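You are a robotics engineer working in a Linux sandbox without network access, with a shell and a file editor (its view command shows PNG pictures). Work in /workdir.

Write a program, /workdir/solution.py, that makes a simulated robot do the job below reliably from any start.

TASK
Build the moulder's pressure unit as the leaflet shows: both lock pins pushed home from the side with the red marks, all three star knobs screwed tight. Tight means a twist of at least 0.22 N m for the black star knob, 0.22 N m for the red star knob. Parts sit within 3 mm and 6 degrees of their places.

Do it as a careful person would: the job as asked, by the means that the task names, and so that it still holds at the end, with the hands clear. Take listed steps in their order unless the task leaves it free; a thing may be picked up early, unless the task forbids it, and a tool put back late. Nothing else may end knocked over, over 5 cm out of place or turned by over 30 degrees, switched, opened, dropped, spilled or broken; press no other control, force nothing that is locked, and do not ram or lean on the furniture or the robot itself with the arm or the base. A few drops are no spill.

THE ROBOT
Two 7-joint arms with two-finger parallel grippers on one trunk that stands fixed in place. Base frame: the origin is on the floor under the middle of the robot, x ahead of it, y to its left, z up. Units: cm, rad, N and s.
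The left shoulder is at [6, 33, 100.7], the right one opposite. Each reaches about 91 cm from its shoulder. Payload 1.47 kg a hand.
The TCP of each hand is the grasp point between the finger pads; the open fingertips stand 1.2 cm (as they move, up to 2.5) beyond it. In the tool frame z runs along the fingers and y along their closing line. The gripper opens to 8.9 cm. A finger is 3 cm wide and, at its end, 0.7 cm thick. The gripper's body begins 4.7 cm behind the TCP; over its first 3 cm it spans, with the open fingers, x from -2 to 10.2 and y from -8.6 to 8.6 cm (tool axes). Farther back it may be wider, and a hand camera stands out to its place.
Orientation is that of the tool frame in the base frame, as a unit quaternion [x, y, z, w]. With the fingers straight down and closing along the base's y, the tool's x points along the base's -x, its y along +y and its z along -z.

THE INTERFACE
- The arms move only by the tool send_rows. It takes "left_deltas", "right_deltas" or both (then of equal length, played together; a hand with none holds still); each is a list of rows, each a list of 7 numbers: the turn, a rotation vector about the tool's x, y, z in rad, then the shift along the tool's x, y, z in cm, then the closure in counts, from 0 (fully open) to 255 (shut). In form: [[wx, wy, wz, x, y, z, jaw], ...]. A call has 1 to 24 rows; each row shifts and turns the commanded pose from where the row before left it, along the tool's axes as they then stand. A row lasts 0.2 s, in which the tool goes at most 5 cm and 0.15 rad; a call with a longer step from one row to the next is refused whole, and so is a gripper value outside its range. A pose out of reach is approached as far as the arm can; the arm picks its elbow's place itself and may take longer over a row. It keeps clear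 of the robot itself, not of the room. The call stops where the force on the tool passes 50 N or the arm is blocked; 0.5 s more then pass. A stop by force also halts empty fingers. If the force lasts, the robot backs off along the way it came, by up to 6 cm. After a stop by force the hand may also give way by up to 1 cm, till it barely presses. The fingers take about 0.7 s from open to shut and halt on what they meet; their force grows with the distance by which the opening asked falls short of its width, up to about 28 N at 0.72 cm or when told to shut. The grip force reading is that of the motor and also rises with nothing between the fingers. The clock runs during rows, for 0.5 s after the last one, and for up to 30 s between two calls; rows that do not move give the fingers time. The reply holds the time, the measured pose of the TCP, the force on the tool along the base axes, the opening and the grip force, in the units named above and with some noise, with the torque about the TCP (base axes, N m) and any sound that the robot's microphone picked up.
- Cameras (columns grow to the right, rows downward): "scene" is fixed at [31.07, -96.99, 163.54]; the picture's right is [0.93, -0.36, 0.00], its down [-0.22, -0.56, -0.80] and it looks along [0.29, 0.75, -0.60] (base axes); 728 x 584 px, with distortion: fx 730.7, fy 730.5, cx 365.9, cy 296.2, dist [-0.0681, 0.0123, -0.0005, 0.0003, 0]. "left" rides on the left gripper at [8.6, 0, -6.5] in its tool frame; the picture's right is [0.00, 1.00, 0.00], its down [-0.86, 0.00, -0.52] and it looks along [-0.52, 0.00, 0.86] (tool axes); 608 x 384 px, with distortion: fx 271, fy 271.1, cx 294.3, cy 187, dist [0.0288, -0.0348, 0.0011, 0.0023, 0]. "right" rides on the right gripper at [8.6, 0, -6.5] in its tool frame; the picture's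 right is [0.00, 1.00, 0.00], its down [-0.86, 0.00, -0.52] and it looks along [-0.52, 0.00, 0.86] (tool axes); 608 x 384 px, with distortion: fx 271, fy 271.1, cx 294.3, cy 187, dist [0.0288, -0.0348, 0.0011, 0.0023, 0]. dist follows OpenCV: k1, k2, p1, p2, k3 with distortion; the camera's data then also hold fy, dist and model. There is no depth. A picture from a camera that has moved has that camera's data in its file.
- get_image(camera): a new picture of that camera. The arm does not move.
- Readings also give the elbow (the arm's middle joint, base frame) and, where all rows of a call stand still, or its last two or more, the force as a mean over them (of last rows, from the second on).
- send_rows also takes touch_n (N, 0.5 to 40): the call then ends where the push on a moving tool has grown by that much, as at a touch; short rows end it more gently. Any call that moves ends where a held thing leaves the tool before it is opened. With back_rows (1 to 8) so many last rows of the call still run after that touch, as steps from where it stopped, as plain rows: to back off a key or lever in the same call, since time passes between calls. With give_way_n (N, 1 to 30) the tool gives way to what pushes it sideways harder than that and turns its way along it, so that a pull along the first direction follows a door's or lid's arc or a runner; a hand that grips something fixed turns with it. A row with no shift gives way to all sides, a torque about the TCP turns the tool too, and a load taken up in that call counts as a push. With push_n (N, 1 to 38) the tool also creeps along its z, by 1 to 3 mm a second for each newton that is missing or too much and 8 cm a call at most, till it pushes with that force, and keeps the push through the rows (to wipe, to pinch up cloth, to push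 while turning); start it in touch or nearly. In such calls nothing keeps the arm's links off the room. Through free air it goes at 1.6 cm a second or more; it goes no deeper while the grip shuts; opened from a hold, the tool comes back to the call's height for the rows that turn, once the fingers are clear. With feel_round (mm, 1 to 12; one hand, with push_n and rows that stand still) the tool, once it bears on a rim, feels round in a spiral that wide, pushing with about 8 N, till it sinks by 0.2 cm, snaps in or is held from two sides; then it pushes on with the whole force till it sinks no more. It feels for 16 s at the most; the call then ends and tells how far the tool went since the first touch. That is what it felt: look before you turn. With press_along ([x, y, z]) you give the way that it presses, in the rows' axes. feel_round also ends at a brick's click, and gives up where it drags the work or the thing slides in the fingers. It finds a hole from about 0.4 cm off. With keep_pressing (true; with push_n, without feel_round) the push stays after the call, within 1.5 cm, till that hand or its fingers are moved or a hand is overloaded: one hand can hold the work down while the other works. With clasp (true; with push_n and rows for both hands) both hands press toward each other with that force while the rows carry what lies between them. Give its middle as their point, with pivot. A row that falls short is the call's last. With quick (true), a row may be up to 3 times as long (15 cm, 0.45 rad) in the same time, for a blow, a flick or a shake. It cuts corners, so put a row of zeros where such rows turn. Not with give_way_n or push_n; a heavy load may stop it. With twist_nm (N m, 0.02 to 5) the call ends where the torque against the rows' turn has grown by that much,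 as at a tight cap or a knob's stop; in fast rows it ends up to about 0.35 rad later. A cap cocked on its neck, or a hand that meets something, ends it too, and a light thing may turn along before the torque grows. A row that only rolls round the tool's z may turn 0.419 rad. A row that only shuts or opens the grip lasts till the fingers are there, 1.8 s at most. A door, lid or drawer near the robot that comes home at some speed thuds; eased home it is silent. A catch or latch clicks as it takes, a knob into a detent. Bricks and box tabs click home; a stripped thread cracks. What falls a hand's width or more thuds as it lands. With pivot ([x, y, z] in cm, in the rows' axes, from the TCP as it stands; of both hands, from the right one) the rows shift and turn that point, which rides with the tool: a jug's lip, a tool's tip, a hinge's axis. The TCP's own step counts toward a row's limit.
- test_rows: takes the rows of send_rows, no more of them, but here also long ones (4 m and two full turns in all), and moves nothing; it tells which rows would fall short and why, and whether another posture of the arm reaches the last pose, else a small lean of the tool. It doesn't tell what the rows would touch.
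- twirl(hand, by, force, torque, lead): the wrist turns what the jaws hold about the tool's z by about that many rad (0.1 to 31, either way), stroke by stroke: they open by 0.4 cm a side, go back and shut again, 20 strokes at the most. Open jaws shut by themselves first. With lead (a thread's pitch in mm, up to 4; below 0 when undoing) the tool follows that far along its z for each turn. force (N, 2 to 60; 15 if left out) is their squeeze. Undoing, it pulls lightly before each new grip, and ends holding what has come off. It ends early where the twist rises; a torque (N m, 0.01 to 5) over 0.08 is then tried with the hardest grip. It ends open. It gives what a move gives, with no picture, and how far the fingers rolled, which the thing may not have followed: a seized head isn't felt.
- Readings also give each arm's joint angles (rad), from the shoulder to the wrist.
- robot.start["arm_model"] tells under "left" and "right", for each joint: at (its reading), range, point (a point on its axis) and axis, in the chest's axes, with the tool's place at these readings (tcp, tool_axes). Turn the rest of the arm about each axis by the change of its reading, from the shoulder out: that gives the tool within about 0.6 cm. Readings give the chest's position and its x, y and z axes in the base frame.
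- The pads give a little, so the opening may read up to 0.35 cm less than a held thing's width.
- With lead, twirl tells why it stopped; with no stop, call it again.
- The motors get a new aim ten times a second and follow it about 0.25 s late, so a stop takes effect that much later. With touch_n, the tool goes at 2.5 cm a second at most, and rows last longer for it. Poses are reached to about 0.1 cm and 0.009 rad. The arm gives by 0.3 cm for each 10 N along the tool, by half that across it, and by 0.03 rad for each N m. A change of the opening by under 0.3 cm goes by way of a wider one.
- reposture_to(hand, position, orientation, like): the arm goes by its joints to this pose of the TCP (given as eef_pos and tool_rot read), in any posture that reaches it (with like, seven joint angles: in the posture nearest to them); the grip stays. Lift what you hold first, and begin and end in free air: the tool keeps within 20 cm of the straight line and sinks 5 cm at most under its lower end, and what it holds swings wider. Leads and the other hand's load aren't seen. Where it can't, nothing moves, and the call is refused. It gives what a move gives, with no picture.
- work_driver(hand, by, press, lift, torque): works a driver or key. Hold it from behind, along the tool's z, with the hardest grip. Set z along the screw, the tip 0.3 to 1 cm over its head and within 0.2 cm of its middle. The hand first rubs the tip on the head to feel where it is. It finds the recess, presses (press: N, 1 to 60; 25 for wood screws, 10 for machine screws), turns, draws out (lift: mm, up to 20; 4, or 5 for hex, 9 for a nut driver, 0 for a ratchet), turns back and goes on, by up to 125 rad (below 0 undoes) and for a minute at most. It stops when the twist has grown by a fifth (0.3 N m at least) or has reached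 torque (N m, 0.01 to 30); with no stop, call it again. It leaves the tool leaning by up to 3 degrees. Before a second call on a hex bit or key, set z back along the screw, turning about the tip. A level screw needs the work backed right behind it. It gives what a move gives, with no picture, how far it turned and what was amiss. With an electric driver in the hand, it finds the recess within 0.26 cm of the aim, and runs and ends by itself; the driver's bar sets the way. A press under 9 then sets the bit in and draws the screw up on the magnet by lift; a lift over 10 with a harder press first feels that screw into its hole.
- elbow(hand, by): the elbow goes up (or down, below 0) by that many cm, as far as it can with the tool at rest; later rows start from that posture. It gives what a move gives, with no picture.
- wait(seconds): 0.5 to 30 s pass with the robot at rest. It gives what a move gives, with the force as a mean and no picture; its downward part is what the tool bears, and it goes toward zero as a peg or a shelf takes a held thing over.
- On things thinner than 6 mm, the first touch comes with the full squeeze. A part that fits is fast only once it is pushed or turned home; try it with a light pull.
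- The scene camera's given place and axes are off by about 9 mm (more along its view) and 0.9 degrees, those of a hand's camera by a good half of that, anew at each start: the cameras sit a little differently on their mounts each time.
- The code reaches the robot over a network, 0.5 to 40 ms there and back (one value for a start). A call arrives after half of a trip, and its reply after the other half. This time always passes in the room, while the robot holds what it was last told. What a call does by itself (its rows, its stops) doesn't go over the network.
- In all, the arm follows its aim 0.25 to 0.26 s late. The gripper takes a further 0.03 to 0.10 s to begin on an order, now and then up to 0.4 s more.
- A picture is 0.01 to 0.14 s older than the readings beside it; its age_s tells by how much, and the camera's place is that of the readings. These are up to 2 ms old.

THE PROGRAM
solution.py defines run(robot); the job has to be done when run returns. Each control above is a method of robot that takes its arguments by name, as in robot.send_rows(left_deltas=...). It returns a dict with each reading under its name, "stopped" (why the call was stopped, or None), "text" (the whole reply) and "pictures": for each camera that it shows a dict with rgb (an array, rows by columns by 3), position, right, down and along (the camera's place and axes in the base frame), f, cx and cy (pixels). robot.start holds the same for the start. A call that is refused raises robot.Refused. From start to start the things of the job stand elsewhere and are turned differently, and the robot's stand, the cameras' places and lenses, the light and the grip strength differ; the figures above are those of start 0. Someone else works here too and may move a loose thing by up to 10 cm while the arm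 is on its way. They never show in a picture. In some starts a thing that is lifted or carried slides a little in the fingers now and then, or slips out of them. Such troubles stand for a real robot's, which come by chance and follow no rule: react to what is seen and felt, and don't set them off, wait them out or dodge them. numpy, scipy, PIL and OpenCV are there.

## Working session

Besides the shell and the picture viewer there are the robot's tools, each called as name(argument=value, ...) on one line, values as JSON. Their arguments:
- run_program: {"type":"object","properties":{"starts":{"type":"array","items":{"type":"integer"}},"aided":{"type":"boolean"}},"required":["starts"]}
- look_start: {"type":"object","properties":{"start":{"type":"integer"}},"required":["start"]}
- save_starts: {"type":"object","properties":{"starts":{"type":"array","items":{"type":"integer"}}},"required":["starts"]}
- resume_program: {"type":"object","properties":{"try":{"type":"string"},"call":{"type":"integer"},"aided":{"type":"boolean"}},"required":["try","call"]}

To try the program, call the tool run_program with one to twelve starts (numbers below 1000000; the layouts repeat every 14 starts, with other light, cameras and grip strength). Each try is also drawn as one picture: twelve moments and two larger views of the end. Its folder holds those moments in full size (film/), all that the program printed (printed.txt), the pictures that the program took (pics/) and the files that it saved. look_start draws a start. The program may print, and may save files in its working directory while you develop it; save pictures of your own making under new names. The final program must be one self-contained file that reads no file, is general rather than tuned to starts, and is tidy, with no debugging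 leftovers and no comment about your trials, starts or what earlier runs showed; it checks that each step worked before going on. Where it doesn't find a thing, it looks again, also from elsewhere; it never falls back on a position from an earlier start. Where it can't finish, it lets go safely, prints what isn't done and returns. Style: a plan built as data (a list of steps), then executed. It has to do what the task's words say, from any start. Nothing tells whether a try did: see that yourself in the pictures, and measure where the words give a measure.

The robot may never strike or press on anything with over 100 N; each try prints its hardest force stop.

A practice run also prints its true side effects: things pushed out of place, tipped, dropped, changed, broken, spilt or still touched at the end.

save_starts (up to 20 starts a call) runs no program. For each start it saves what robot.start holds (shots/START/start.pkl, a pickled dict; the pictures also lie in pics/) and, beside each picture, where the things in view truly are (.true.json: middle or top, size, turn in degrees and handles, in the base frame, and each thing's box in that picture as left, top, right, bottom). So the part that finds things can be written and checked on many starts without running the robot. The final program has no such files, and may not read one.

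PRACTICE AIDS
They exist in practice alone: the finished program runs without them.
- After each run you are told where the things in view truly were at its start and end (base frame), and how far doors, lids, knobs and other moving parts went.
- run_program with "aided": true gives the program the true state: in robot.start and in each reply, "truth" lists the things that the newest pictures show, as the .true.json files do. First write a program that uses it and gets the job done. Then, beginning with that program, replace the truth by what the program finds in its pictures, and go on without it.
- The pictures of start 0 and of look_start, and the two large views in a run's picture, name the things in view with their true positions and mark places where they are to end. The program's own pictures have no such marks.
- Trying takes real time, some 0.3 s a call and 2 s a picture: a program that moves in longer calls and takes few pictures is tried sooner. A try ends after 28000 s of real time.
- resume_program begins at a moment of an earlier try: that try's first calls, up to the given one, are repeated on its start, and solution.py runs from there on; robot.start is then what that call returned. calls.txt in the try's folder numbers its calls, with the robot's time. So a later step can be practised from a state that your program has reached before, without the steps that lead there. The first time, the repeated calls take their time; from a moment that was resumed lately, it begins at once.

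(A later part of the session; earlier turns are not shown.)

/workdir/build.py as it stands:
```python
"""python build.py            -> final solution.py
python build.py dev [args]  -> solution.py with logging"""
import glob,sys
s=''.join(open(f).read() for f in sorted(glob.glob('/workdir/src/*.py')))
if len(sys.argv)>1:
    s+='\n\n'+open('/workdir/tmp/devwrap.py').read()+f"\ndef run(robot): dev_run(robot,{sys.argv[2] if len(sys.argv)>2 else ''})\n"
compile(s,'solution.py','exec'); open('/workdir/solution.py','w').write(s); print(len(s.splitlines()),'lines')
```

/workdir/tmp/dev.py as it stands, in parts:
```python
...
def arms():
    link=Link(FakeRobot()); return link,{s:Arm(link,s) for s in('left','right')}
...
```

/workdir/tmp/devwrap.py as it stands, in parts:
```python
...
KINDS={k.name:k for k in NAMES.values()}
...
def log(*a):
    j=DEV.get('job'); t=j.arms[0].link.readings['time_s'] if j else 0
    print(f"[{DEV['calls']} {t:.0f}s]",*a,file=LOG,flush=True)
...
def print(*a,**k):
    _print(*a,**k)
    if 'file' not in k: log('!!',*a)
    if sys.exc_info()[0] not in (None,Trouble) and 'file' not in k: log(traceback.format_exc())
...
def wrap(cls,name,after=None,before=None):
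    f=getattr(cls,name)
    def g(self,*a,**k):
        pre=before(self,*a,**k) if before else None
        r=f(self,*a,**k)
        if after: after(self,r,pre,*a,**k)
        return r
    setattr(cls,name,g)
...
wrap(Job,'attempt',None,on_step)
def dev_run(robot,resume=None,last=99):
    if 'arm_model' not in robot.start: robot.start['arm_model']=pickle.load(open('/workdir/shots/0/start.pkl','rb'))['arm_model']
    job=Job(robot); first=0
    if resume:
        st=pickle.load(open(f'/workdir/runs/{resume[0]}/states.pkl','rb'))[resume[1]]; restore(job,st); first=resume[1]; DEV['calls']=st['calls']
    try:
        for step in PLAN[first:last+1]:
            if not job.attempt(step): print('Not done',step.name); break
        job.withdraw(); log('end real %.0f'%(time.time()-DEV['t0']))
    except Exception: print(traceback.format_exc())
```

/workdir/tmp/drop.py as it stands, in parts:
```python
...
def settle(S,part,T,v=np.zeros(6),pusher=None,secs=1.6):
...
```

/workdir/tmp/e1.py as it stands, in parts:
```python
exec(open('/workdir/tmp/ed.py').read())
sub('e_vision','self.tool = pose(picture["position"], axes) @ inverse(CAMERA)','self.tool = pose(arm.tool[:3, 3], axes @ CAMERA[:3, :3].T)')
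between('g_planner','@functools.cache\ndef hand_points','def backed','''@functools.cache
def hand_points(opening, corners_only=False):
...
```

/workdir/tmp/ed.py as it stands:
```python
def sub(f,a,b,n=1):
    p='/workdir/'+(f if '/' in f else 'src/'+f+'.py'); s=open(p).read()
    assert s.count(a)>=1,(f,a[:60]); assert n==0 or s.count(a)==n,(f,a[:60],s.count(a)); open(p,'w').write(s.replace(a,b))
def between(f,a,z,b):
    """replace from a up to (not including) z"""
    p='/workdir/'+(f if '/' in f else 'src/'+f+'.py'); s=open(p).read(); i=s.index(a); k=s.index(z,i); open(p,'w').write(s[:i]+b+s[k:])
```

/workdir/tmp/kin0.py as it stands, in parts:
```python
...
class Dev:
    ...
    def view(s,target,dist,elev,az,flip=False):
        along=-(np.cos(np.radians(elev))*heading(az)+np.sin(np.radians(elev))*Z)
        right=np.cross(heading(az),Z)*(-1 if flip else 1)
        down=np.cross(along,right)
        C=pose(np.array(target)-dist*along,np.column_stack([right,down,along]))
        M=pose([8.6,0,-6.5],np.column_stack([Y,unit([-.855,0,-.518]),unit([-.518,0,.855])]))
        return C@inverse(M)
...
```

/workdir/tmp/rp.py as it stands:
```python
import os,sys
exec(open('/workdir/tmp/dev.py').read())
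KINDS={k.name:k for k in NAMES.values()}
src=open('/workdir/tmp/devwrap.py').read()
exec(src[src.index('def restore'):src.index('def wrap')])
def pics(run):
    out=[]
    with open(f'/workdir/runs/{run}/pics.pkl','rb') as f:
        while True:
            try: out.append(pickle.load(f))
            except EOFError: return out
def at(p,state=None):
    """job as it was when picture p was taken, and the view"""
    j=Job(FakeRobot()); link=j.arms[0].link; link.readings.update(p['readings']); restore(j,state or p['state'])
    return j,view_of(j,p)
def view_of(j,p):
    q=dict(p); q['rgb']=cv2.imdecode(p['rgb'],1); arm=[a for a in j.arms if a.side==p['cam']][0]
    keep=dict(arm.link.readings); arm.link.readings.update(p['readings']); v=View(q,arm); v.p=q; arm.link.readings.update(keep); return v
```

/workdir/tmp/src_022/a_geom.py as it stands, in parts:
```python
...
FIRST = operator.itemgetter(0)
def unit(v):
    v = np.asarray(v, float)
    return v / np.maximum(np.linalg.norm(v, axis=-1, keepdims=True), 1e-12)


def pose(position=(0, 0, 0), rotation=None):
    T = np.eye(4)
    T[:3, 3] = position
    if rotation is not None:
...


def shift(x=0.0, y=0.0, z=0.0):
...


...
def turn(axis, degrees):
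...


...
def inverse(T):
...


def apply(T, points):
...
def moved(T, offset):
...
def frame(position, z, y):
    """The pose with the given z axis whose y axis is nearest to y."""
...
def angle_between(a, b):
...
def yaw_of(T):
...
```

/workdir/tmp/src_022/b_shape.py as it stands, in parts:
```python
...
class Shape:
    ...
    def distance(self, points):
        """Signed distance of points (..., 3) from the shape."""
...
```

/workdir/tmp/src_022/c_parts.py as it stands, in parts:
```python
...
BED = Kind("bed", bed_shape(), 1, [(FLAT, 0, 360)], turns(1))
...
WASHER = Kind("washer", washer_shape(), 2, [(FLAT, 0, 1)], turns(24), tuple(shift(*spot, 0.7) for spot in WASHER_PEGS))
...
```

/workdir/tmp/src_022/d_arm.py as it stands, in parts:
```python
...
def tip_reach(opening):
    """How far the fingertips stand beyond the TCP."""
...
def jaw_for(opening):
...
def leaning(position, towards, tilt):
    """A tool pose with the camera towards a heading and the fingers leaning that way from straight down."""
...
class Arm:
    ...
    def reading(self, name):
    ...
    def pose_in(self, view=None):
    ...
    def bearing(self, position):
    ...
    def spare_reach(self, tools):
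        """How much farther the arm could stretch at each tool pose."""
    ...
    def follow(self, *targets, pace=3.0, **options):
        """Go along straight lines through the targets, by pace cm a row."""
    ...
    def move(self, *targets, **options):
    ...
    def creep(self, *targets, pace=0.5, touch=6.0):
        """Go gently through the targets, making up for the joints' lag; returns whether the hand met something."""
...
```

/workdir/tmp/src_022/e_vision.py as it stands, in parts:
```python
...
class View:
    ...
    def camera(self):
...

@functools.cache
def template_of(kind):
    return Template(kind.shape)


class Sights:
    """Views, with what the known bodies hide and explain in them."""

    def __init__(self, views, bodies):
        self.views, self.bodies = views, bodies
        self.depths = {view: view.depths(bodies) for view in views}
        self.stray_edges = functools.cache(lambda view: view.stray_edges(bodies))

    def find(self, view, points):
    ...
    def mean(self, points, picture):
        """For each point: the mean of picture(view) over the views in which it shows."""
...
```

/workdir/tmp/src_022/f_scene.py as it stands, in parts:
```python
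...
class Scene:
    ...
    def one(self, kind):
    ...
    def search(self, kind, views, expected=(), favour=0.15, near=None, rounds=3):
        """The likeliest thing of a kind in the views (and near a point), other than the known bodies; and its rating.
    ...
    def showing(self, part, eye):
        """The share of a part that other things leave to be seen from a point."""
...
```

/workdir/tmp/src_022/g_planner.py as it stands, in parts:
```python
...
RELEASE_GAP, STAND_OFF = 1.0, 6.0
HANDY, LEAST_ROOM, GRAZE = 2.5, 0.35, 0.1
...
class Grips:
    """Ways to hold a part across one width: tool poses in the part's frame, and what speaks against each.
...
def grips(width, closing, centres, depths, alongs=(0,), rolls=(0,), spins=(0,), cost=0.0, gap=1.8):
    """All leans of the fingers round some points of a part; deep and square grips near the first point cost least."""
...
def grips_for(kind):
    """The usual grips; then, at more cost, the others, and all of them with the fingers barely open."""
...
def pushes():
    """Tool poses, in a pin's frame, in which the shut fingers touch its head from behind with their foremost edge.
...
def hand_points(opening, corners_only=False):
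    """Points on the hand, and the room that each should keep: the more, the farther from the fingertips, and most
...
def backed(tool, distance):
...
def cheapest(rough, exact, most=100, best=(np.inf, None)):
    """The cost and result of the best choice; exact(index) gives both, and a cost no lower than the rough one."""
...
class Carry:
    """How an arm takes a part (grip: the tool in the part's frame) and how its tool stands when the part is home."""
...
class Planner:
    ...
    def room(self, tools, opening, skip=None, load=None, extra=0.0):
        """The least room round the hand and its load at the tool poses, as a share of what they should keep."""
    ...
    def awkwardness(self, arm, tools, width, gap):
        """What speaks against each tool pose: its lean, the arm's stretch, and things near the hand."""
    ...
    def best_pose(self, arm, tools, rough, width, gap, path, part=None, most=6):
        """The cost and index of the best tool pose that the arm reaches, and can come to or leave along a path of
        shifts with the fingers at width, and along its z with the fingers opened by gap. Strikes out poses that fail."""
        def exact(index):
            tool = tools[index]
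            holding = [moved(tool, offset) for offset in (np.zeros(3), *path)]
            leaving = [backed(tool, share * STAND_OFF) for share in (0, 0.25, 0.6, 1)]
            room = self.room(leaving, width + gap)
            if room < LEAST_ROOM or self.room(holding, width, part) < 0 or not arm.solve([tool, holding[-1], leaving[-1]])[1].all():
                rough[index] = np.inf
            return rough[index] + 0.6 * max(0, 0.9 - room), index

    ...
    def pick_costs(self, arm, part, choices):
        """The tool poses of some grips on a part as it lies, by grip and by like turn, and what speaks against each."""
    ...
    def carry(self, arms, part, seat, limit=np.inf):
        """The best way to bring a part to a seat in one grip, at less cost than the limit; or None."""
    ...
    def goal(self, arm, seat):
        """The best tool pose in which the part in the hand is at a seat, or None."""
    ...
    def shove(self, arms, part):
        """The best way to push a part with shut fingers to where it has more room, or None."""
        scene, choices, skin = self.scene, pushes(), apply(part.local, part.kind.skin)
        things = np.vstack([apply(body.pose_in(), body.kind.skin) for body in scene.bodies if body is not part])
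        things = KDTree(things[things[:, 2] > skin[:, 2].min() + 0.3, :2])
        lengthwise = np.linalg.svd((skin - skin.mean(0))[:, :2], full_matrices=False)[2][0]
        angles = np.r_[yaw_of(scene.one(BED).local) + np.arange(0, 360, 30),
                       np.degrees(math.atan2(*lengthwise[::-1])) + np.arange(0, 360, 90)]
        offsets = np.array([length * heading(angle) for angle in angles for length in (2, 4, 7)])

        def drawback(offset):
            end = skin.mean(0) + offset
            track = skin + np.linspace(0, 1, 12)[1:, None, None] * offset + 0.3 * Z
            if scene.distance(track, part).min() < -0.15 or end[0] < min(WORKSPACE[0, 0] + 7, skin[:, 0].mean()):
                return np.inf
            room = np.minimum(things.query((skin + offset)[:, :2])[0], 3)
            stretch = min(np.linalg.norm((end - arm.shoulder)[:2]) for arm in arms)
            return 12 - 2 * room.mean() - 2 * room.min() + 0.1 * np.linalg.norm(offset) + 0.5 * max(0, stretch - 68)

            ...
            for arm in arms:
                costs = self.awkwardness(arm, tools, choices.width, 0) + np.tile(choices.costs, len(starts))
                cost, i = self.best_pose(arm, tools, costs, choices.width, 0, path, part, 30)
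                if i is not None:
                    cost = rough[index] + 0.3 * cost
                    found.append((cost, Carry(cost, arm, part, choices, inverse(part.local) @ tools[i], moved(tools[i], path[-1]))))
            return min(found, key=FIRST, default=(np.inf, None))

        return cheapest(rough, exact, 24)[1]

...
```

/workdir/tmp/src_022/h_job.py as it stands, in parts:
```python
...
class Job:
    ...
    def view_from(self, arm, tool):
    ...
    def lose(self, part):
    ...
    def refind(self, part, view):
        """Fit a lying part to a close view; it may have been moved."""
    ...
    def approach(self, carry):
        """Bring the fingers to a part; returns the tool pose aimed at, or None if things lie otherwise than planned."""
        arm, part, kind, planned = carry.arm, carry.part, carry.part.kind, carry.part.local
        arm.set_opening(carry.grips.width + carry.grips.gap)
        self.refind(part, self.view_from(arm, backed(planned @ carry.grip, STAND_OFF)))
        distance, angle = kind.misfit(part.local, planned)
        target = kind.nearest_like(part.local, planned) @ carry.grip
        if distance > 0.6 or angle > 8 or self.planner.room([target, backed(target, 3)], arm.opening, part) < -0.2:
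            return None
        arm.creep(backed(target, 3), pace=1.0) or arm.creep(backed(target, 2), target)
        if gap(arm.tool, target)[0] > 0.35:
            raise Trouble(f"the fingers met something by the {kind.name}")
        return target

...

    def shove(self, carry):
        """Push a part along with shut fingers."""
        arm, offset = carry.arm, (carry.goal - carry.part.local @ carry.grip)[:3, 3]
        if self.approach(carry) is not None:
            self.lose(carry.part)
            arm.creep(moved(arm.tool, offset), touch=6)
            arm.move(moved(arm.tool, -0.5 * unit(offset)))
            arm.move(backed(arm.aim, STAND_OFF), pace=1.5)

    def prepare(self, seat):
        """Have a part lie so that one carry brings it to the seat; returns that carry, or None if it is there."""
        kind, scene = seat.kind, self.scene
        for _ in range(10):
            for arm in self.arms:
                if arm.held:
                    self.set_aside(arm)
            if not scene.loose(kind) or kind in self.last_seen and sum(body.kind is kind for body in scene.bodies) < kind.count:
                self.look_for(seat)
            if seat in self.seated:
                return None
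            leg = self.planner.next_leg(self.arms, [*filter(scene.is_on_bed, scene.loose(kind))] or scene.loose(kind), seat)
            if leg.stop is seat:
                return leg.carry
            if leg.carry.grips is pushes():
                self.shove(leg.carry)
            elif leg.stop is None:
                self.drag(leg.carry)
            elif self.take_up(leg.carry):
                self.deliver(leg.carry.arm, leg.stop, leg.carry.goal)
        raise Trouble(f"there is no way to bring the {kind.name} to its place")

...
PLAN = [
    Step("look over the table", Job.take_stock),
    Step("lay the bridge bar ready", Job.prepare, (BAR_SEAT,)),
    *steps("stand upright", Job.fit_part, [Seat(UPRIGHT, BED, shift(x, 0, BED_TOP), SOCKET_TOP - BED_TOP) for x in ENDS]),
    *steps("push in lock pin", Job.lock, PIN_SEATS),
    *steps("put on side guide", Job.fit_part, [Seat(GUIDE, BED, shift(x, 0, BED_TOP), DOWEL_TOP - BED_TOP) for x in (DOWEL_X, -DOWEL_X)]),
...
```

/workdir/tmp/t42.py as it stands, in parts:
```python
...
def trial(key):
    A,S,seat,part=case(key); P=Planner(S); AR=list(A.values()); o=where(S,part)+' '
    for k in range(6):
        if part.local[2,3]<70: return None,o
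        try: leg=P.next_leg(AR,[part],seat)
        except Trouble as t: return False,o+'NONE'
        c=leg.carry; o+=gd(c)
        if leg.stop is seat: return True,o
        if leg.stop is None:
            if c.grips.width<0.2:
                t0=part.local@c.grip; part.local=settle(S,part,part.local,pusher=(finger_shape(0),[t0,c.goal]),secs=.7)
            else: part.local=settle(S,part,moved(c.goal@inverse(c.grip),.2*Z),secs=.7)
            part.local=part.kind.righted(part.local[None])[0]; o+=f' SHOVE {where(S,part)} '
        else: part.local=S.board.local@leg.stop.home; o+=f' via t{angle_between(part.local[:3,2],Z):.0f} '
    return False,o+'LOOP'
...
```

View /workdir/tmp/a.png

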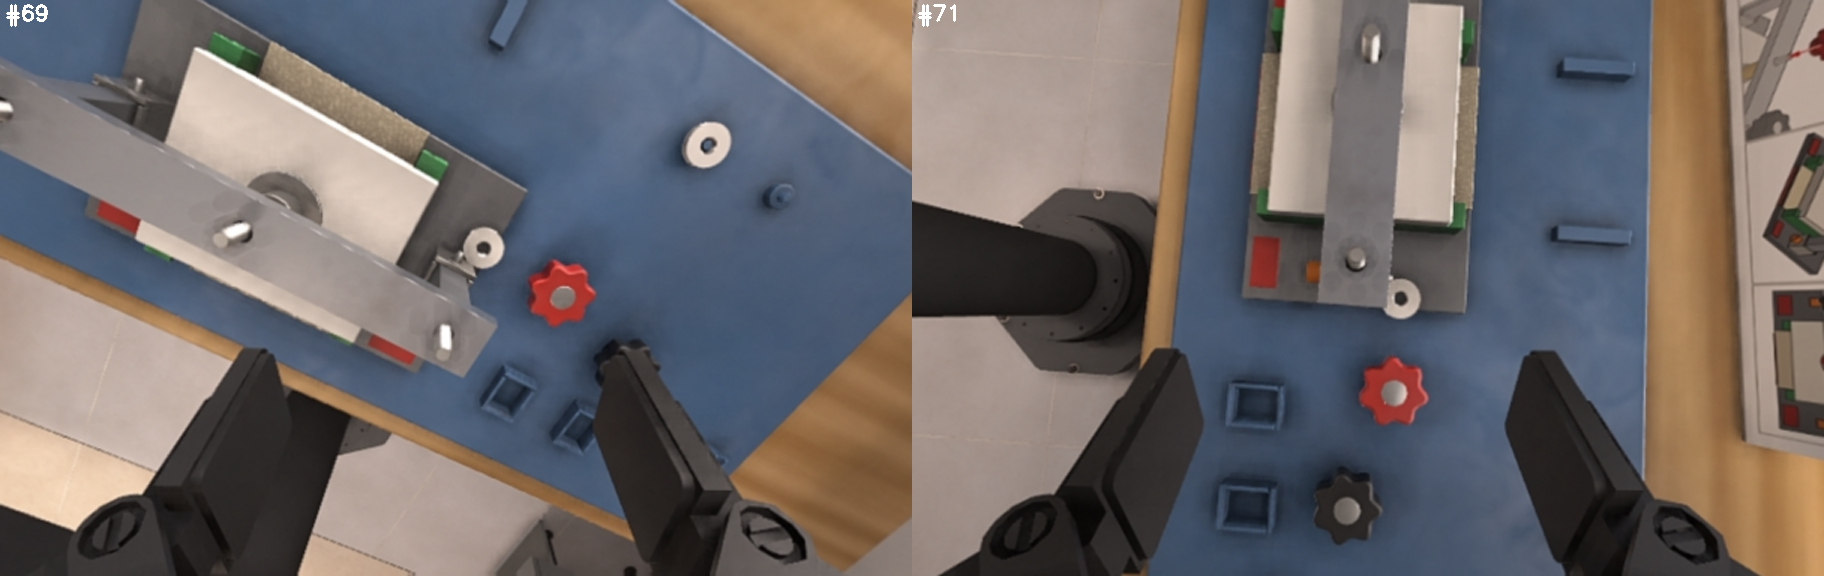

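```bash
cd /workdir; export OMP_NUM_THREADS=1 OPENBLAS_NUM_THREADS=1; cat > tmp/t55.py <<'E'
exec(open('/workdir/tmp/rp.py').read())
def desc(T,arm): return "(%.0f,%.0f h%.0f)"%(*np.degrees(np.arcsin(T[2,:2])),(yaw_of(T@turn(Z,90))+90-arm.bearing(T[:3,3])+180)%360-180)
P=pics('022_start303'); j,v=at(P[71]); V=[view_of(j,p) for p in P[69:72]]
S=j.scene; w,r=S.search(WASHER,V,[],favour=0); print(r,w.local[:3,3],angle_between(w.local[:3,2],Z)); S.bodies.append(w)
seat=PLAN[11].arguments[0]; pl=j.planner
print('bed frame',(inverse(S.one(BED).local)@w.local)[:3,3],'self dist',S.distance(apply(w.local,WASHER.skin),w).min())
for T in (w.local,shift(68.55,-1.81,76.3)):
    w.local=T
    for a in j.arms: print(a.side,[round(float(pl.pick_costs(a,w,g)[1].min()),1) for g in grips_for(WASHER)])
    c=pl.carry(j.arms,w,seat); print('carry',c and (c.cost,desc(T@c.grip,c.arm)))
    c=pl.shove(j.arms,w); print('shove',c and (c.cost,desc(T@c.grip,c.arm),(c.goal-T@c.grip)[:3,3]))
pickle.dump(w.local,open('tmp/w303.pkl','wb'))
E
python tmp/t55.py; (python tmp/t42.py '[9,11]' '[0,1,2]' > tmp/o.txt 2>&1 &) ; python tmp/t42.py '[12]' '[0,1,2]'; sleep 15; cat tmp/o.txt
```

```text
0.7715948129092115 [68.53 -1.8  76.27] 6.542536846138034
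bed frame [11.27  2.99  1.3 ] self dist -0.1453824
left [1.2, 1.1, 1.3, 1.2]
right [0.8, 0.6, 0.8, 0.7]
carry None
shove None
left [inf, 0.5, inf, inf]
right [0.9, 0.5, 1.1, 0.8]
carry None
shove None
    (3, 12, 1) bed[-15.6  -0.5   0.3] x82 t0 NONE 1s
    (9, 12, 0) bed[-8.7  3.2  1.5] x69 t0 NONE 2s
    (9, 12, 2) bed[-70.  -14.8  -4.9] x51 t90 NONE 0s
    (10, 12, 2) bed[8.9 4.9 1.5] x75 t0 NONE 1s
    (12, 12, 0) bed[0.5 1.9 5.8] x72 t52 NONE 4s
    (12, 12, 1) bed[-7.9  2.5  2.5] x72 t54 NONE 1s
put on washer 2 ok 34 fail 6 via 2 shove 2 17s
```

```bash
cd /workdir; export OMP_NUM_THREADS=1 OPENBLAS_NUM_THREADS=1; cat tmp/o.txt; grep -n -A22 "def skin\|def distance" src/b_shape.py; grep -n -A10 "def spread_out" src/*.py; cat > tmp/t56.py <<'E'
exec(open('/workdir/tmp/t55.py').read().split("for T in (w.local")[0])
print(len(hand_points(4.4)[0]),len(hand_points(4.4,True)[0]))
for T in (w.local,shift(68.55,-1.81,76.3)):
  w.local=T; a=j.arms[1]
  for g in grips_for(WASHER):
    t=time.time(); tools,c=pl.pick_costs(a,w,g); t=time.time()-t; c=(c+g.costs[:,None]).ravel(); tools=tools.reshape(-1,4,4); ok=np.flatnonzero(np.isfinite(c)); ok=ok[np.argsort(c[ok])][:700]
    r=np.array([pl.room([backed(tools[i],s*STAND_OFF) for s in(0,.25,.6,1)],g.width+g.gap) for i in ok]); good=np.flatnonzero(r>LEAST_ROOM)
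    print(g.gap,len(c),'rough ok',np.isfinite(c).sum(),'%.2fs'%t,'exact ok',len(good),'of',len(ok),'first at',good[:3],[ (round(c[ok[k]],1),round(float(r[k]),2),desc(tools[ok[k]],a),round(float(pl.room([tools[ok[k]],moved(tools[ok[k]],2*Z)],2.6,w)),2)) for k in good[:2]])
E
python tmp/t56.py
```

```text
113:    def distance(self, points):
114-        """Signed distance of points (..., 3) from the shape."""
115-        x, y, z = np.ascontiguousarray(np.moveaxis(points, -1, 0), np.float32)
116-        nearest = np.inf
117-        for centre, half, is_round in zip(self.centres.tolist(), self.halves.tolist(), self.round):
118-            a, b, c = np.abs(x - centre[0]), np.abs(y - centre[1]), np.abs(z - centre[2]) - half[2]
119-            a, b = (np.sqrt(a * a + b * b) - half[0], np.full_like(b, -half[0])) if is_round else (a - half[0], b - half[1])
120-            outside = np.sqrt(a.clip(0) ** 2 + b.clip(0) ** 2 + c.clip(0) ** 2)
121-            nearest = np.minimum(nearest, outside + np.minimum(np.maximum(np.maximum(a, b), c), 0))
122-        return nearest
123-
124:    def skin(self, spacing):
125-        """Points all over the shape's surface."""
126-        found = []
127-        for centre, half, is_round in zip(self.centres, self.halves, self.round):
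128-            grid = np.stack(np.meshgrid(*[np.linspace(-1, 1, int(2 * h / spacing) + 2) for h in half]), -1).reshape(-1, 3)
129-            grid = grid[np.abs(grid).max(1) == 1]
130-            if is_round:
131-                grid[:, :2] = unit(grid[:, :2]) * np.abs(grid[:, :2]).max(1, keepdims=True)
132-            found.append(centre + grid * half)
133-        found = np.vstack(found)
134-        return found[self.distance(found) > -0.02]
src/e_vision.py:233:def spread_out(points, count):
src/e_vision.py-234-    """So many of the points, each as far as can be from those before it."""
src/e_vision.py-235-    picked, apart = [], np.linalg.norm(points - points.mean(0), axis=1)
src/e_vision.py-236-    for _ in range(count):
src/e_vision.py-237-        picked.append(points[apart.argmax()])
src/e_vision.py-238-        distance = np.linalg.norm(points - picked[-1], axis=1)
src/e_vision.py-239-        apart = distance if len(picked) == 1 else np.minimum(apart, distance)
src/e_vision.py-240-    return np.array(picked)
src/e_vision.py-241-
src/e_vision.py-242-
src/e_vision.py-243-class Template:
0.7715948129092115 [68.53 -1.8  76.27] 6.542536846138034
bed frame [11.27  2.99  1.3 ] self dist -0.1453824
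3476 61
1.8 17280 rough ok 8 0.06s exact ok 0 of 8 first at [] []
1.8 3456 rough ok 8 0.01s exact ok 0 of 8 first at [] []
0.6 17280 rough ok 4 0.06s exact ok 0 of 4 first at [] []
0.6 3456 rough ok 4 0.01s exact ok 0 of 4 first at [] []
1.8 17280 rough ok 12 0.08s exact ok 0 of 12 first at [] []
1.8 3456 rough ok 21 0.01s exact ok 0 of 21 first at [] []
0.6 17280 rough ok 12 0.08s exact ok 0 of 12 first at [] []
0.6 3456 rough ok 14 0.02s exact ok 0 of 14 first at [] []
```

```bash
cd /workdir; export OMP_NUM_THREADS=1 OPENBLAS_NUM_THREADS=1; cat tmp/o.txt; cat > tmp/t56.py <<'E'
exec(open('/workdir/tmp/t55.py').read().split("for T in (w.local")[0])
w.local=shift(68.55,-1.81,76.3); a=j.arms[1]; B=S.one(BED).local
def worst(tool,opening):
    pts,wanted=hand_points(round(opening,1)); p=apply(tool,pts)+GRAZE*Z; out=[]
    for b in [S.board,*S.bodies]:
        d=b.kind.shape.distance(apply(inverse(b.pose_in()),p)); i=(d/wanted).argmin()
        if d[i]/wanted[i]<.6: out.append(f'{b.kind.name} {d[i]:.2f}/{wanted[i]:.2f}@{pts[i].round(1)}')
    return out
for gapo in (1.8,1.0,.6):
  for spin in (-15,0,15):
    for tilt in (0,15,30):
        # camera away from the bar, top of the hand leaning away from it
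        lean=B@shift(*(inverse(B)@w.local)[:3,3])@turn(Z,spin)@frame((0,0,.25),-Z,X)@turn(Y,-tilt)
        tool=lean@shift(1.3,0,.1-tip_reach(2.6)); print(gapo,spin,tilt,(inverse(B)@tool)[:3,3],desc(tool,a),'%.1f'%a.spare_reach(tool[None])[0],worst(tool,2.6+gapo))
E
python tmp/t56.py
```

```text
0.7715948129092115 [68.53 -1.8  76.27] 6.542536846138034
bed frame [11.27  2.99  1.3 ] self dist -0.1453824
1.8 -15 0 [11.62  4.26  3.96] (0,0 h-41) 1.4 ['upright 0.40/1.32@[-3.7 -0.6 -7.7]', 'bridge bar 0.59/1.24@[-2.   0.6 -5.7]']
1.8 -15 15 [11.77  4.82  3.55] (-15,0 h-41) -4.2 ['bed -0.31/0.45@[ 1.5 -3.   2.3]', 'red star knob 0.27/0.47@[1.  3.8 0.6]']
1.8 -15 30 [11.88  5.25  2.99] (-30,0 h-40) -9.8 ['bed -0.56/0.45@[ 1.  -3.   2.3]', 'red star knob 0.08/0.47@[0.5 3.8 0.6]']
1.8 0 0 [11.28  4.31  3.96] (0,0 h-26) 1.2 ['upright 0.35/1.32@[-3.7 -1.7 -7.7]', 'bridge bar 0.70/1.24@[-2.  -5.1 -5.7]']
1.8 0 15 [11.28  4.88  3.55] (-15,0 h-26) -5.4 ['bed -0.31/0.45@[ 1.5 -3.   2.3]']
1.8 0 30 [11.28  5.33  2.99] (-30,0 h-26) -11.9 ['bed -0.56/0.45@[ 1.  -3.   2.3]']
1.8 15 0 [10.94  4.26  3.96] (0,0 h-11) 1.1 ['upright -0.04/1.32@[-3.7 -1.7 -7.7]', 'side guide 0.09/0.47@[ 1.5 -3.8  0.6]', 'pressure plate 0.14/0.58@[ 1.5 -3.8 -0.5]', 'bridge bar -0.40/1.23@[-1.8 -7.4 -5.3]']
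1.8 15 15 [10.8   4.82  3.55] (-15,0 h-11) -6.0 ['bed -0.31/0.45@[ 1.5 -3.   2.3]', 'side guide -0.04/0.50@[ 1.5 -3.8  0.1]', 'pressure plate -0.03/0.58@[ 1.5 -3.8 -0.5]']
1.8 15 30 [10.68  5.25  2.99] (-30,0 h-11) -13.0 ['board 3.53/6.00@[ 8.3  0.  -6. ]', 'bed -0.56/0.45@[ 1.  -3.   2.3]', 'side guide -0.19/0.58@[ 1.5 -3.8 -0.5]', 'pressure plate 0.01/0.66@[ 0.5 -3.8 -1.1]']
1.0 -15 0 [11.62  4.26  3.96] (0,0 h-41) 1.4 ['upright 0.40/1.32@[-3.7 -0.6 -7.7]', 'bridge bar 0.59/1.24@[-2.   0.6 -5.7]']
1.0 -15 15 [11.77  4.82  3.55] (-15,0 h-41) -4.2 ['bed -0.39/0.45@[ 1.5 -2.6  2.4]']
1.0 -15 30 [11.88  5.25  2.99] (-30,0 h-40) -9.8 ['board 0.21/0.45@[ 1.5 -2.6  2.4]', 'bed -0.56/0.45@[ 0.5 -2.6  2.4]']
1.0 0 0 [11.28  4.31  3.96] (0,0 h-26) 1.2 ['upright 0.35/1.32@[-3.7 -1.7 -7.7]', 'bridge bar 0.70/1.24@[-2.  -5.1 -5.7]']
1.0 0 15 [11.28  4.88  3.55] (-15,0 h-26) -5.4 ['bed -0.39/0.45@[ 1.5 -2.6  2.4]']
1.0 0 30 [11.28  5.33  2.99] (-30,0 h-26) -11.9 ['board 0.21/0.45@[ 1.5 -2.6  2.4]', 'bed -0.56/0.45@[ 0.5 -2.6  2.4]']
1.0 15 0 [10.94  4.26  3.96] (0,0 h-11) 1.1 ['upright -0.04/1.32@[-3.7 -1.7 -7.7]', 'lock pin 0.22/0.45@[-1.5 -1.8  1.3]', 'bridge bar -0.34/1.22@[-1.8 -7.2 -5.1]']
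1.0 15 15 [10.8   4.82  3.55] (-15,0 h-11) -6.0 ['bed -0.39/0.45@[ 1.5 -2.6  2.4]', 'pressure plate 0.34/0.65@[ 1.5 -3.4 -1. ]']
1.0 15 30 [10.68  5.25  2.99] (-30,0 h-11) -13.0 ['board 0.21/0.45@[ 1.5 -2.6  2.4]', 'bed -0.56/0.45@[ 0.5 -2.6  2.4]', 'side guide 0.13/0.65@[ 1.5 -3.4 -1. ]', 'pressure plate 0.34/0.74@[ 0.5 -3.4 -1.6]']
0.6 -15 0 [11.62  4.26  3.96] (0,0 h-41) 1.4 ['upright 0.40/1.32@[-3.7 -0.6 -7.7]', 'bridge bar 0.59/1.24@[-2.   0.6 -5.7]']
0.6 -15 15 [11.77  4.82  3.55] (-15,0 h-41) -4.2 ['bed -0.41/0.45@[ 1.5 -2.4  2.5]']
0.6 -15 30 [11.88  5.25  2.99] (-30,0 h-40) -9.8 ['board 0.19/0.45@[ 1.5 -2.4  2.5]', 'bed -0.58/0.45@[ 0.5 -2.4  2.5]']
0.6 0 0 [11.28  4.31  3.96] (0,0 h-26) 1.2 ['upright 0.35/1.32@[-3.7 -1.7 -7.7]', 'bridge bar 0.70/1.24@[-2.  -5.1 -5.7]']
0.6 0 15 [11.28  4.88  3.55] (-15,0 h-26) -5.4 ['bed -0.41/0.45@[ 1.5 -2.4  2.5]']
0.6 0 30 [11.28  5.33  2.99] (-30,0 h-26) -11.9 ['board 0.19/0.45@[ 1.5 -2.4  2.5]', 'bed -0.58/0.45@[ 0.5 -2.4  2.5]']
0.6 15 0 [10.94  4.26  3.96] (0,0 h-11) 1.1 ['upright -0.04/1.32@[-3.7 -1.7 -7.7]', 'lock pin 0.18/0.45@[-1.5 -1.6  1.3]', 'bridge bar -0.33/1.23@[-1.8 -5.7 -5.4]']
0.6 15 15 [10.8   4.82  3.55] (-15,0 h-11) -6.0 ['bed -0.41/0.45@[ 1.5 -2.4  2.5]']
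0.6 15 30 [10.68  5.25  2.99] (-30,0 h-11) -13.0 ['board 0.19/0.45@[ 1.5 -2.4  2.5]', 'bed -0.58/0.45@[ 0.5 -2.4  2.5]', 'side guide 0.34/0.74@[ 1.5 -3.2 -1.6]', 'pressure plate 0.40/0.86@[ 0.3 -4.5 -2.4]']
```

```bash
cd /workdir; export OMP_NUM_THREADS=1 OPENBLAS_NUM_THREADS=1; pkill -f t42.py; python - <<'E'
exec(open('tmp/ed.py').read())
sub('g_planner','''@functools.cache
def hand_points(''','''@functools.cache
def presses():
    """Tool poses in which the shut fingers stand on the origin with a corner."""
    tips, poses = np.array(list(itertools.product((-1.5, 1.5), (-0.75, 0.75), [tip_reach(0)]))), []
    for towards, tilt, spin in itertools.product(range(0, 360, 20), (4, 12, 22, 35, 50), range(0, 360, 30)):
        lean = leaning((0, 0, 0), towards, tilt) @ turn(Z, spin)
        corners = apply(lean, tips)
        poses += [moved(lean, -corner) for corner in corners if corner[2] < corners[:, 2].min() + 0.01]
    return Grips(0.1, np.array(poses), np.zeros(len(poses)), 0.0)


@functools.cache
def hand_points(''')
between('g_planner','''        def exact(index):
            way = unit(offsets[index])''','        return cheapest(rough, exact, 24)[1]','''        def behind(way):
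            across = np.cross(way, Z)
            strip = skin[np.abs((skin - middle) @ across) < 0.8]
            rear = strip[strip @ way < (strip @ way).min() + 0.3].mean(0)
            return [frame(rear - back * way + aside * across, way, across) @ turn(Z, roll)
                    for back, aside, roll in itertools.product((0.6, 1.2), (0, -0.6, 0.6), (0, -20, 20))]

        def above(way):
            spots = [middle + 0.9 * apply(turn(Z, angle), way) for angle in (0, -70, 70)]
            return [pose(skin[np.argmax(skin[:, 2] - 2 * np.linalg.norm((skin - spot)[:, :2], axis=1))] + 0.6 * Z) for spot in spots]

        def exact(index):
            way, found = unit(offsets[index]), []
            methods = [(pushes(), behind(way), 0.8 * way)] + [(presses(), above(way), -0.6 * Z)] * int(np.ptp(skin[:, 2]) < 3)
            for arm, (choices, starts, lead) in itertools.product(arms, methods):
                tools = (np.array(starts)[:, None] @ choices.poses).reshape(-1, 4, 4)
                path = [lead + share * offsets[index] for share in (0, 0.25, 0.5, 0.75, 1)]
                costs = self.awkwardness(arm, tools, choices.width, 0) + np.tile(choices.costs, len(starts))
                cost, i = self.best_pose(arm, tools, costs, choices.width, 0, path, part, 60)
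                if i is not None:
                    cost = rough[index] + 0.3 * cost
                    found.append((cost, Carry(cost, arm, part, choices, inverse(part.local) @ tools[i], moved(tools[i], path[-1]))))
            return min(found, key=FIRST, default=(np.inf, None))

''')
sub('g_planner','''        """The best way to push a part with shut fingers to where it has more room, or None."""
        scene, choices, skin = self.scene, pushes(), apply(part.local, part.kind.skin)
''','''        """The best way to push a part with shut fingers, or to draw it along under them, to where it has more room; or None."""
        scene, skin = self.scene, apply(part.local, part.kind.skin)
        middle = skin.mean(0)
''')
sub('g_planner','np.linalg.svd((skin - skin.mean(0))','np.linalg.svd((skin - middle)')
sub('g_planner','end = skin.mean(0) + offset','end = middle + offset')
sub('g_planner','+ 7, skin[:, 0].mean())','+ 7, middle[0])')
sub('tmp/t42.py',"            if c.grips.width<0.2:","""            if c.grips is presses(): o+='P'; part.local=settle(S,part,moved(c.goal@inverse(c.grip),.7*Z),secs=.7)
            elif c.grips.width<0.2:""")
sub('tmp/t42.py',"        if part.local[2,3]<72 or","        if part.local[0,3]>93 or part.local[2,3]<72 or")
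E
export DROPS=drops2; (timeout 560 python tmp/t42.py '[11]' 'range(12)' > tmp/o2.txt 2>&1 &) ; timeout 560 python tmp/t42.py '[12]' 'range(12)'; sleep 15; cat tmp/o2.txt
```

```text
    (3, 12, 3) bed[-17.3   1.1   0.3] x84 t0 NONE 2s
    (11, 12, 3) bed[-13.2   3.3   0.9] x78 t30 r7.0w0.1g0.0P SHOVE bed[-16.9   3.3   0.3] x82 t0 r7.7w0.1g0.0P SHOVE bed[-18.7   2.3   0.3] x83 t0 NONE 6s
    (11, 12, 5) bed[ -7.3 -64.2   0.3] x71 t90 l1.4w0.1g0.0P SHOVE bed[ -1.2 -60.9   0.3] x65 t90 l0.2w0.1g0.0P SHOVE bed[  0.8 -61.1   0.3] x63 t90 l0.2w0.1g0.0P SHOVE bed[  2.8 -61.3   0.3] x61 t90 l0.2w0.1g0.0P SHOVE bed[  4.5 -62.5   0.3] x59 t90 l0.2w0.1g0.0P SHOVE bed[  6.5 -62.6   0.3] x57 t90 l0.2w0.1g0.0P SHOVE bed[  8.5 -62.8   0.3] x55 t90 LOOP 5s
    (11, 12, 8) bed[-16.8   2.7   1.3] x82 t90 l6.0w0.1g0.0P SHOVE bed[-16.7  -4.4   1.3] x81 t90 l5.5w0.1g0.0P SHOVE bed[-16.7  -2.5   1.3] x81 t90 l5.2w0.1g0.0P SHOVE bed[-16.6  -4.5   1.3] x81 t90 l5.4w0.1g0.0P SHOVE bed[-16.6  -2.6   1.3] x81 t90 l5.1w0.1g0.0P SHOVE bed[-16.5  -4.7   1.3] x81 t90 l5.3w0.1g0.0P SHOVE bed[-16.4  -2.7   1.3] x81 t90 LOOP 3s
    (12, 12, 9) bed[-7.6 -0.5  2.6] x69 t61 NONE 2s
    (13, 12, 5) bed[-7.7 -1.3  2.5] x64 t57 NONE 3s
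put on washer 2 ok 135 fail 6 via 3 shove 27 83s
    (4, 11, 7) bed[20.5 24.7  1.3] x83 t90 r3.7w0.1g0.0P SHOVE bed[17.  18.6  1.3] x77 t90 r1.3w0.1g0.0P SHOVE bed[13.5 12.6  1.3] x71 t90 r0.5w0.1g0.0P SHOVE bed[14.5 10.9  1.3] x69 t90 r0.7w0.1g0.0P SHOVE bed[12.8 11.9  1.3] x70 t90 r0.2w0.1g0.0P SHOVE bed[14.6 11.   1.3] x69 t90 r0.7w0.1g0.0P SHOVE bed[12.8 12.   1.3] x70 t90 LOOP 6s
    (5, 11, 3) bed[15.1 -5.1  0.3] x81 t0 l6.2w0.1g0.0P SHOVE bed[16.6 -3.8  0.3] x82 t0 l6.8w0.1g0.0P SHOVE bed[16.6 -5.8  0.3] x83 t0 l6.7w0.1g0.0P SHOVE bed[16.6 -3.8  0.3] x82 t0 l6.8w0.1g0.0P SHOVE bed[16.6 -5.8  0.3] x83 t0 l6.7w0.1g0.0P SHOVE bed[16.6 -3.8  0.3] x82 t0 l6.8w0.1g0.0P SHOVE bed[16.6 -5.8  0.3] x83 t0 LOOP 7s
    (10, 11, 11) bed[10.3 -6.4  1.1] x64 t2 NONE 1s
put on washer 1 ok 131 fail 3 via 7 shove 20 80s
```

```bash
cd /workdir; export OMP_NUM_THREADS=1 OPENBLAS_NUM_THREADS=1; python - <<'E'
exec(open('tmp/ed.py').read())
between('h_job','    def shove(self, carry):','    def prepare(','''    def shove(self, carry):
        """Push a part along with shut fingers, or draw it along under them."""
        arm, offset = carry.arm, (carry.goal - carry.part.local @ carry.grip)[:3, 3] * [1, 1, 0]
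        if self.approach(carry) is not None:
            self.lose(carry.part)
            if carry.grips is pushes():
                arm.creep(moved(arm.tool, offset), touch=6)
                arm.move(moved(arm.tool, -0.5 * unit(offset)))
            elif arm.creep(moved(arm.tool, -1.5 * Z), pace=0.1, touch=3):
                arm.follow(moved(arm.aim, offset), pace=0.25, push_n=5, touch_n=15)
            arm.move(backed(arm.aim, STAND_OFF), pace=1.5)

''')
sub('h_job','if leg.carry.grips is pushes():','if leg.carry.grips in (pushes(), presses()):')
sub('h_job','''        self.refind(part, self.view_from(arm, backed(planned @ carry.grip, STAND_OFF)))
''','''        view = self.view_from(arm, backed(planned @ carry.grip, STAND_OFF))
        if self.scene.showing(part, view.camera[:3, 3]) > 0.4:
            self.refind(part, view)
''')
sub('tmp/devwrap.py','def dev_run(robot,resume=None,last=99):','''wrap(Job,'shove',lambda j,r,p,c:log('  shoved'),lambda j,c:log(f" shove {'press' if c.grips is presses() else 'push'} {c.part.kind.name} {c.arm.side} {c.cost:.1f} at {c.part.local[:3,3]} by",(c.goal-c.part.local@c.grip)[:3,3],lean(c.goal,c.arm)))
wrap(Arm,'follow',lambda a,r,p,*t,**k:log('   pushed along',r,(a.tool-p)[:3,3],'F',a.reading('contact_force')) if 'push_n' in k else 0,lambda a,*t,**k:a.tool)
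def dev_run(robot,resume=None,last=99,lose=None):''')
sub('tmp/devwrap.py',"    try:\n        for step in PLAN[first","""    if lose:
        job.lose(min(job.scene.bodies,key=lambda b:np.linalg.norm(b.pose_in()[:2,3]-lose[:2]))); job.last_seen[KINDS[lose[4]]]=shift(*lose[2:4],80)
        for a in job.arms: a.aim,a.jaw=a.tool,jaw_for(a.opening)
    try:
        for step in PLAN[first""")
E
python build.py dev "('022_start303',11),12,(80.5,-17,65.5,-0.5,'washer')"; sed -n 418,426p runs/022_start303/calls.txt
```

```text
2384 lines
418 617.6 s wait
419 617.6 s get_image
420 619.7 s send_rows
421 621.2 s wait
422 622.5 s send_rows
423 623.9 s reposture_to
424 624.9 s wait
425 624.9 s get_image
426 627.5 s reposture_to
```

resume_program(try="022_start303", call=421, aided=true)

```text
start 303: the program ran to its end; ended at 1031 s after 204 calls; force stops 0; side effects: none; picture: runs/023_start303/film.png
truly, at the start (base frame, cm): moulder bed middle [65.4, 9.5, 77.0], turned -90.0 degrees; side guide middle [67.3, 54.6, 75.1], turned 62.0 degrees; bridge upright middle [59.5, -9.5, 80.2], turned -90.0 degrees; lock pin middle [60.9, -22.0, 76.3], turned -90.0 degrees; nylon washer middle [80.5, -10.5, 75.9], turned -90.0 degrees; side guide middle [54.1, 32.2, 76.1], turned -175.0 degrees; bridge upright middle [59.5, -16.0, 80.2], turned -90.0 degrees; lock pin middle [60.9, -27.0, 76.3], turned -90.0 degrees; nylon washer middle [80.5, -17.0, 75.9], turned -90.0 degrees; pressure plate middle [63.5, 31.0, 79.2], turned -90.0 degrees; gap sleeve middle [75.7, -17.2, 76.1], turned 129.0 degrees; bridge bar middle [81.5, 9.5, 76.5], turned -90.0 degrees; black star knob middle [66.0, -14.9, 76.3], turned -153.0 degrees; black star knob middle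 [90.3, -29.2, 75.3], turned -163.0 degrees; red star knob middle [68.4, -7.7, 76.3], turned -59.0 degrees; blue parts board middle [69.5, 9.5, 75.2], turned -90.0 degrees
truly, at the end (base frame, cm): moulder bed middle [65.4, 9.5, 77.0], turned -90.0 degrees; side guide middle [65.6, 3.6, 77.4], turned 90.0 degrees; bridge upright middle [65.5, 19.5, 81.5], turned -90.0 degrees; lock pin middle [65.2, -0.5, 77.6], turned -90.0 degrees; nylon washer middle [80.5, -10.5, 75.9], turned -90.0 degrees; side guide middle [65.5, 15.5, 77.4], turned 90.0 degrees; bridge upright middle [65.5, -0.5, 81.5], turned -90.0 degrees; lock pin middle [65.2, 19.6, 77.6], turned -90.0 degrees; nylon washer middle [72.5, -1.2, 77.6], turned -106.0 degrees; pressure plate middle [65.5, 9.5, 82.1], turned -90.0 degrees; bridge bar middle [65.5, 9.4, 84.3], turned -90.0 degrees; black star knob middle [66.0, -14.9, 76.3], turned -153.0 degrees; black star knob middle [90.3, -29.2, 75.3], turned -163.0 degrees; red star knob middle [68.4, -7.7, 76.3], turned -59.0 degrees
put on washer 1: a washer is nowhere to be seen
put on washer 1: there is no way to take the washer
put on washer 1: there is no way to take the washer
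put on washer 1: there is no way to take the washer
put on washer 1: there is no way to take the washer
Not done put on washer 1
```

```bash
cd /workdir; cut -c1-210 runs/023_start303/log.txt | head -50
```

```text
[403 621s] == 11 put on washer 1 real 1197
[413 634s]   search washer #2 0.38 (array([51.52, 25.99, 75.03]), 'err[-17.28  27.79  -1.31] t51/0')
[423 652s]   search washer #5 0.77 (array([68.53, -1.79, 76.27]), 'err[-0.04 -0.    0.01] t7/0')
[423 652s]  shove press washer right 3.3 at [68.53 -1.79 76.27] by [ 4.   0.  -0.6] (6,-10 h-44)
[429 666s]   search washer #6 0.75 (array([68.57, -1.86, 76.41]), 'err[ 0.02 -0.07  0.16] t12/0')
[432 673s]    touch 3 short [ 0.01 -0.05  0.9 ] F [0.4 0.4 1. ]
[433 677s]    pushed along None [ 3.8   0.16 -0.72] F [ 0.4 -0.5 -0.9]
[434 678s]   shoved
[446 694s]   search washer #9 0.34 (array([51.78, 20.11, 75.15]), 'err[-20.91  21.31  -2.28] t48/90')
[456 712s]   search washer #12 0.32 (array([67.9 ,  7.61, 80.68]), 'err[-4.72  9.    3.19] t64/90')
[469 730s]   search washer #16 0.28 (array([67.22,  7.15, 80.69]), 'err[-5.44  8.51  3.19] t66/90')
[483 751s]   search washer #20 0.26 (array([67.65,  7.27, 80.94]), 'err[-4.98  8.66  3.44] t66/90')
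[483 751s] !! put on washer 1: a washer is nowhere to be seen
[495 778s]   search washer #23 0.34 (array([51.29,  8.59, 75.06]), 'err[-21.43   9.8   -2.41] t58/90')
[505 796s]   search washer #26 0.26 (array([64.15,  5.59, 80.54]), 'err[-8.14  6.78  3.08] t57/90')
[518 814s]   search washer #30 0.26 (array([66.86, 13.36, 80.99]), 'err[-5.86 14.47  3.45] t76/90')
[531 834s]   search washer #34 0.33 (array([69.89, 14.09, 80.65]), 'err[-2.39 15.29  3.17] t61/90')
[540 854s]   search washer #37 0.41 (array([70.43, 14.73, 80.42]), 'err[-1.83 15.93  2.86] t81/90')
[540 854s]  shove press washer left 1.3 at [70.43 14.73 80.42] by [ 3.5   6.06 -0.6 ] (22,0 h-9)
[544 870s]   search washer #38 0.63 (array([67.84,  3.89, 80.7 ]), 'err[-4.66  4.87  3.21] t63/90')
[544 870s]   shoved
[544 870s]  shove press washer left 1.6 at [67.84  3.89 80.7 ] by [ 3.51  6.06 -0.6 ] (22,0 h-61)
[547 874s]   search washer #39 0.66 (array([70.45,  5.  , 80.92]), 'err[-1.8   6.2   3.34] t87/90')
[547 874s]   shoved
[547 874s]  shove press washer left 0.7 at [70.45  5.   80.92] by [-0.02  7.   -0.6 ] (22,0 h-3)
[550 879s]   search washer #40 0.63 (array([70.52,  8.67, 80.94]), 'err[-1.73  9.87  3.3 ] t99/90')
[550 879s]   shoved
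[550 879s]  shove press washer left 0.4 at [70.52  8.67 80.94] by [ 0.   4.  -0.6] (22,0 h-3)
[553 883s]   search washer #41 0.65 (array([67.83, 15.35, 80.73]), 'err[-4.67 16.78  3.22] t69/90')
[553 883s]   shoved
[553 883s]  shove press washer left 0.5 at [67.83 15.35 80.73] by [ 4.    0.02 -0.6 ] (22,0 h-65)
[556 889s]   search washer #42 0.78 (array([67.86, 15.57, 80.82]), 'err[-4.64 17.02  3.27] t79/90')
[556 889s]   shoved
[556 889s]  shove press washer left 0.4 at [67.86 15.57 80.82] by [ 4.    0.03 -0.6 ] (22,0 h-6)
[560 895s]   search washer #43 0.74 (array([67.71, 15.78, 80.96]), 'err[-4.79 17.23  3.37] t88/90')
[560 895s]   shoved
[560 895s]  shove press washer left 0.4 at [67.71 15.78 80.96] by [ 4.   -0.01 -0.6 ] (22,0 h15)
[564 901s]   search washer #44 0.76 (array([67.72, 15.77, 80.96]), 'err[-4.79 17.22  3.37] t88/90')
[567 909s]    touch 3 short [-0.08 -0.08  0.46] F [-0.2 -0.2  0.8]
[568 913s]    pushed along the hand fell short [ 5.21  0.   -3.04] F [0.1 0.  0.3]
[569 914s]   shoved
[580 930s]   search washer #47 0.27 (array([62.19,  9.74, 81.05]), 'err[-10.55  10.94   3.5 ] t79/90')
[592 947s]   search washer #51 0.49 (array([66.47,  3.83, 80.67]), 'err[-6.03  4.81  3.18] t63/90')
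[601 965s]   search washer #54 0.50 (array([66.01,  3.9 , 80.82]), 'err[-6.48  4.88  3.33] t64/90')
[601 965s] !! put on washer 1: there is no way to take the washer
[602 985s] !! put on washer 1: there is no way to take the washer
[603 998s] !! put on washer 1: there is no way to take the washer
[604 1012s] !! put on washer 1: there is no way to take the washer
[604 1012s] !! Not done put on washer 1
[607 1031s] end real 1976
```

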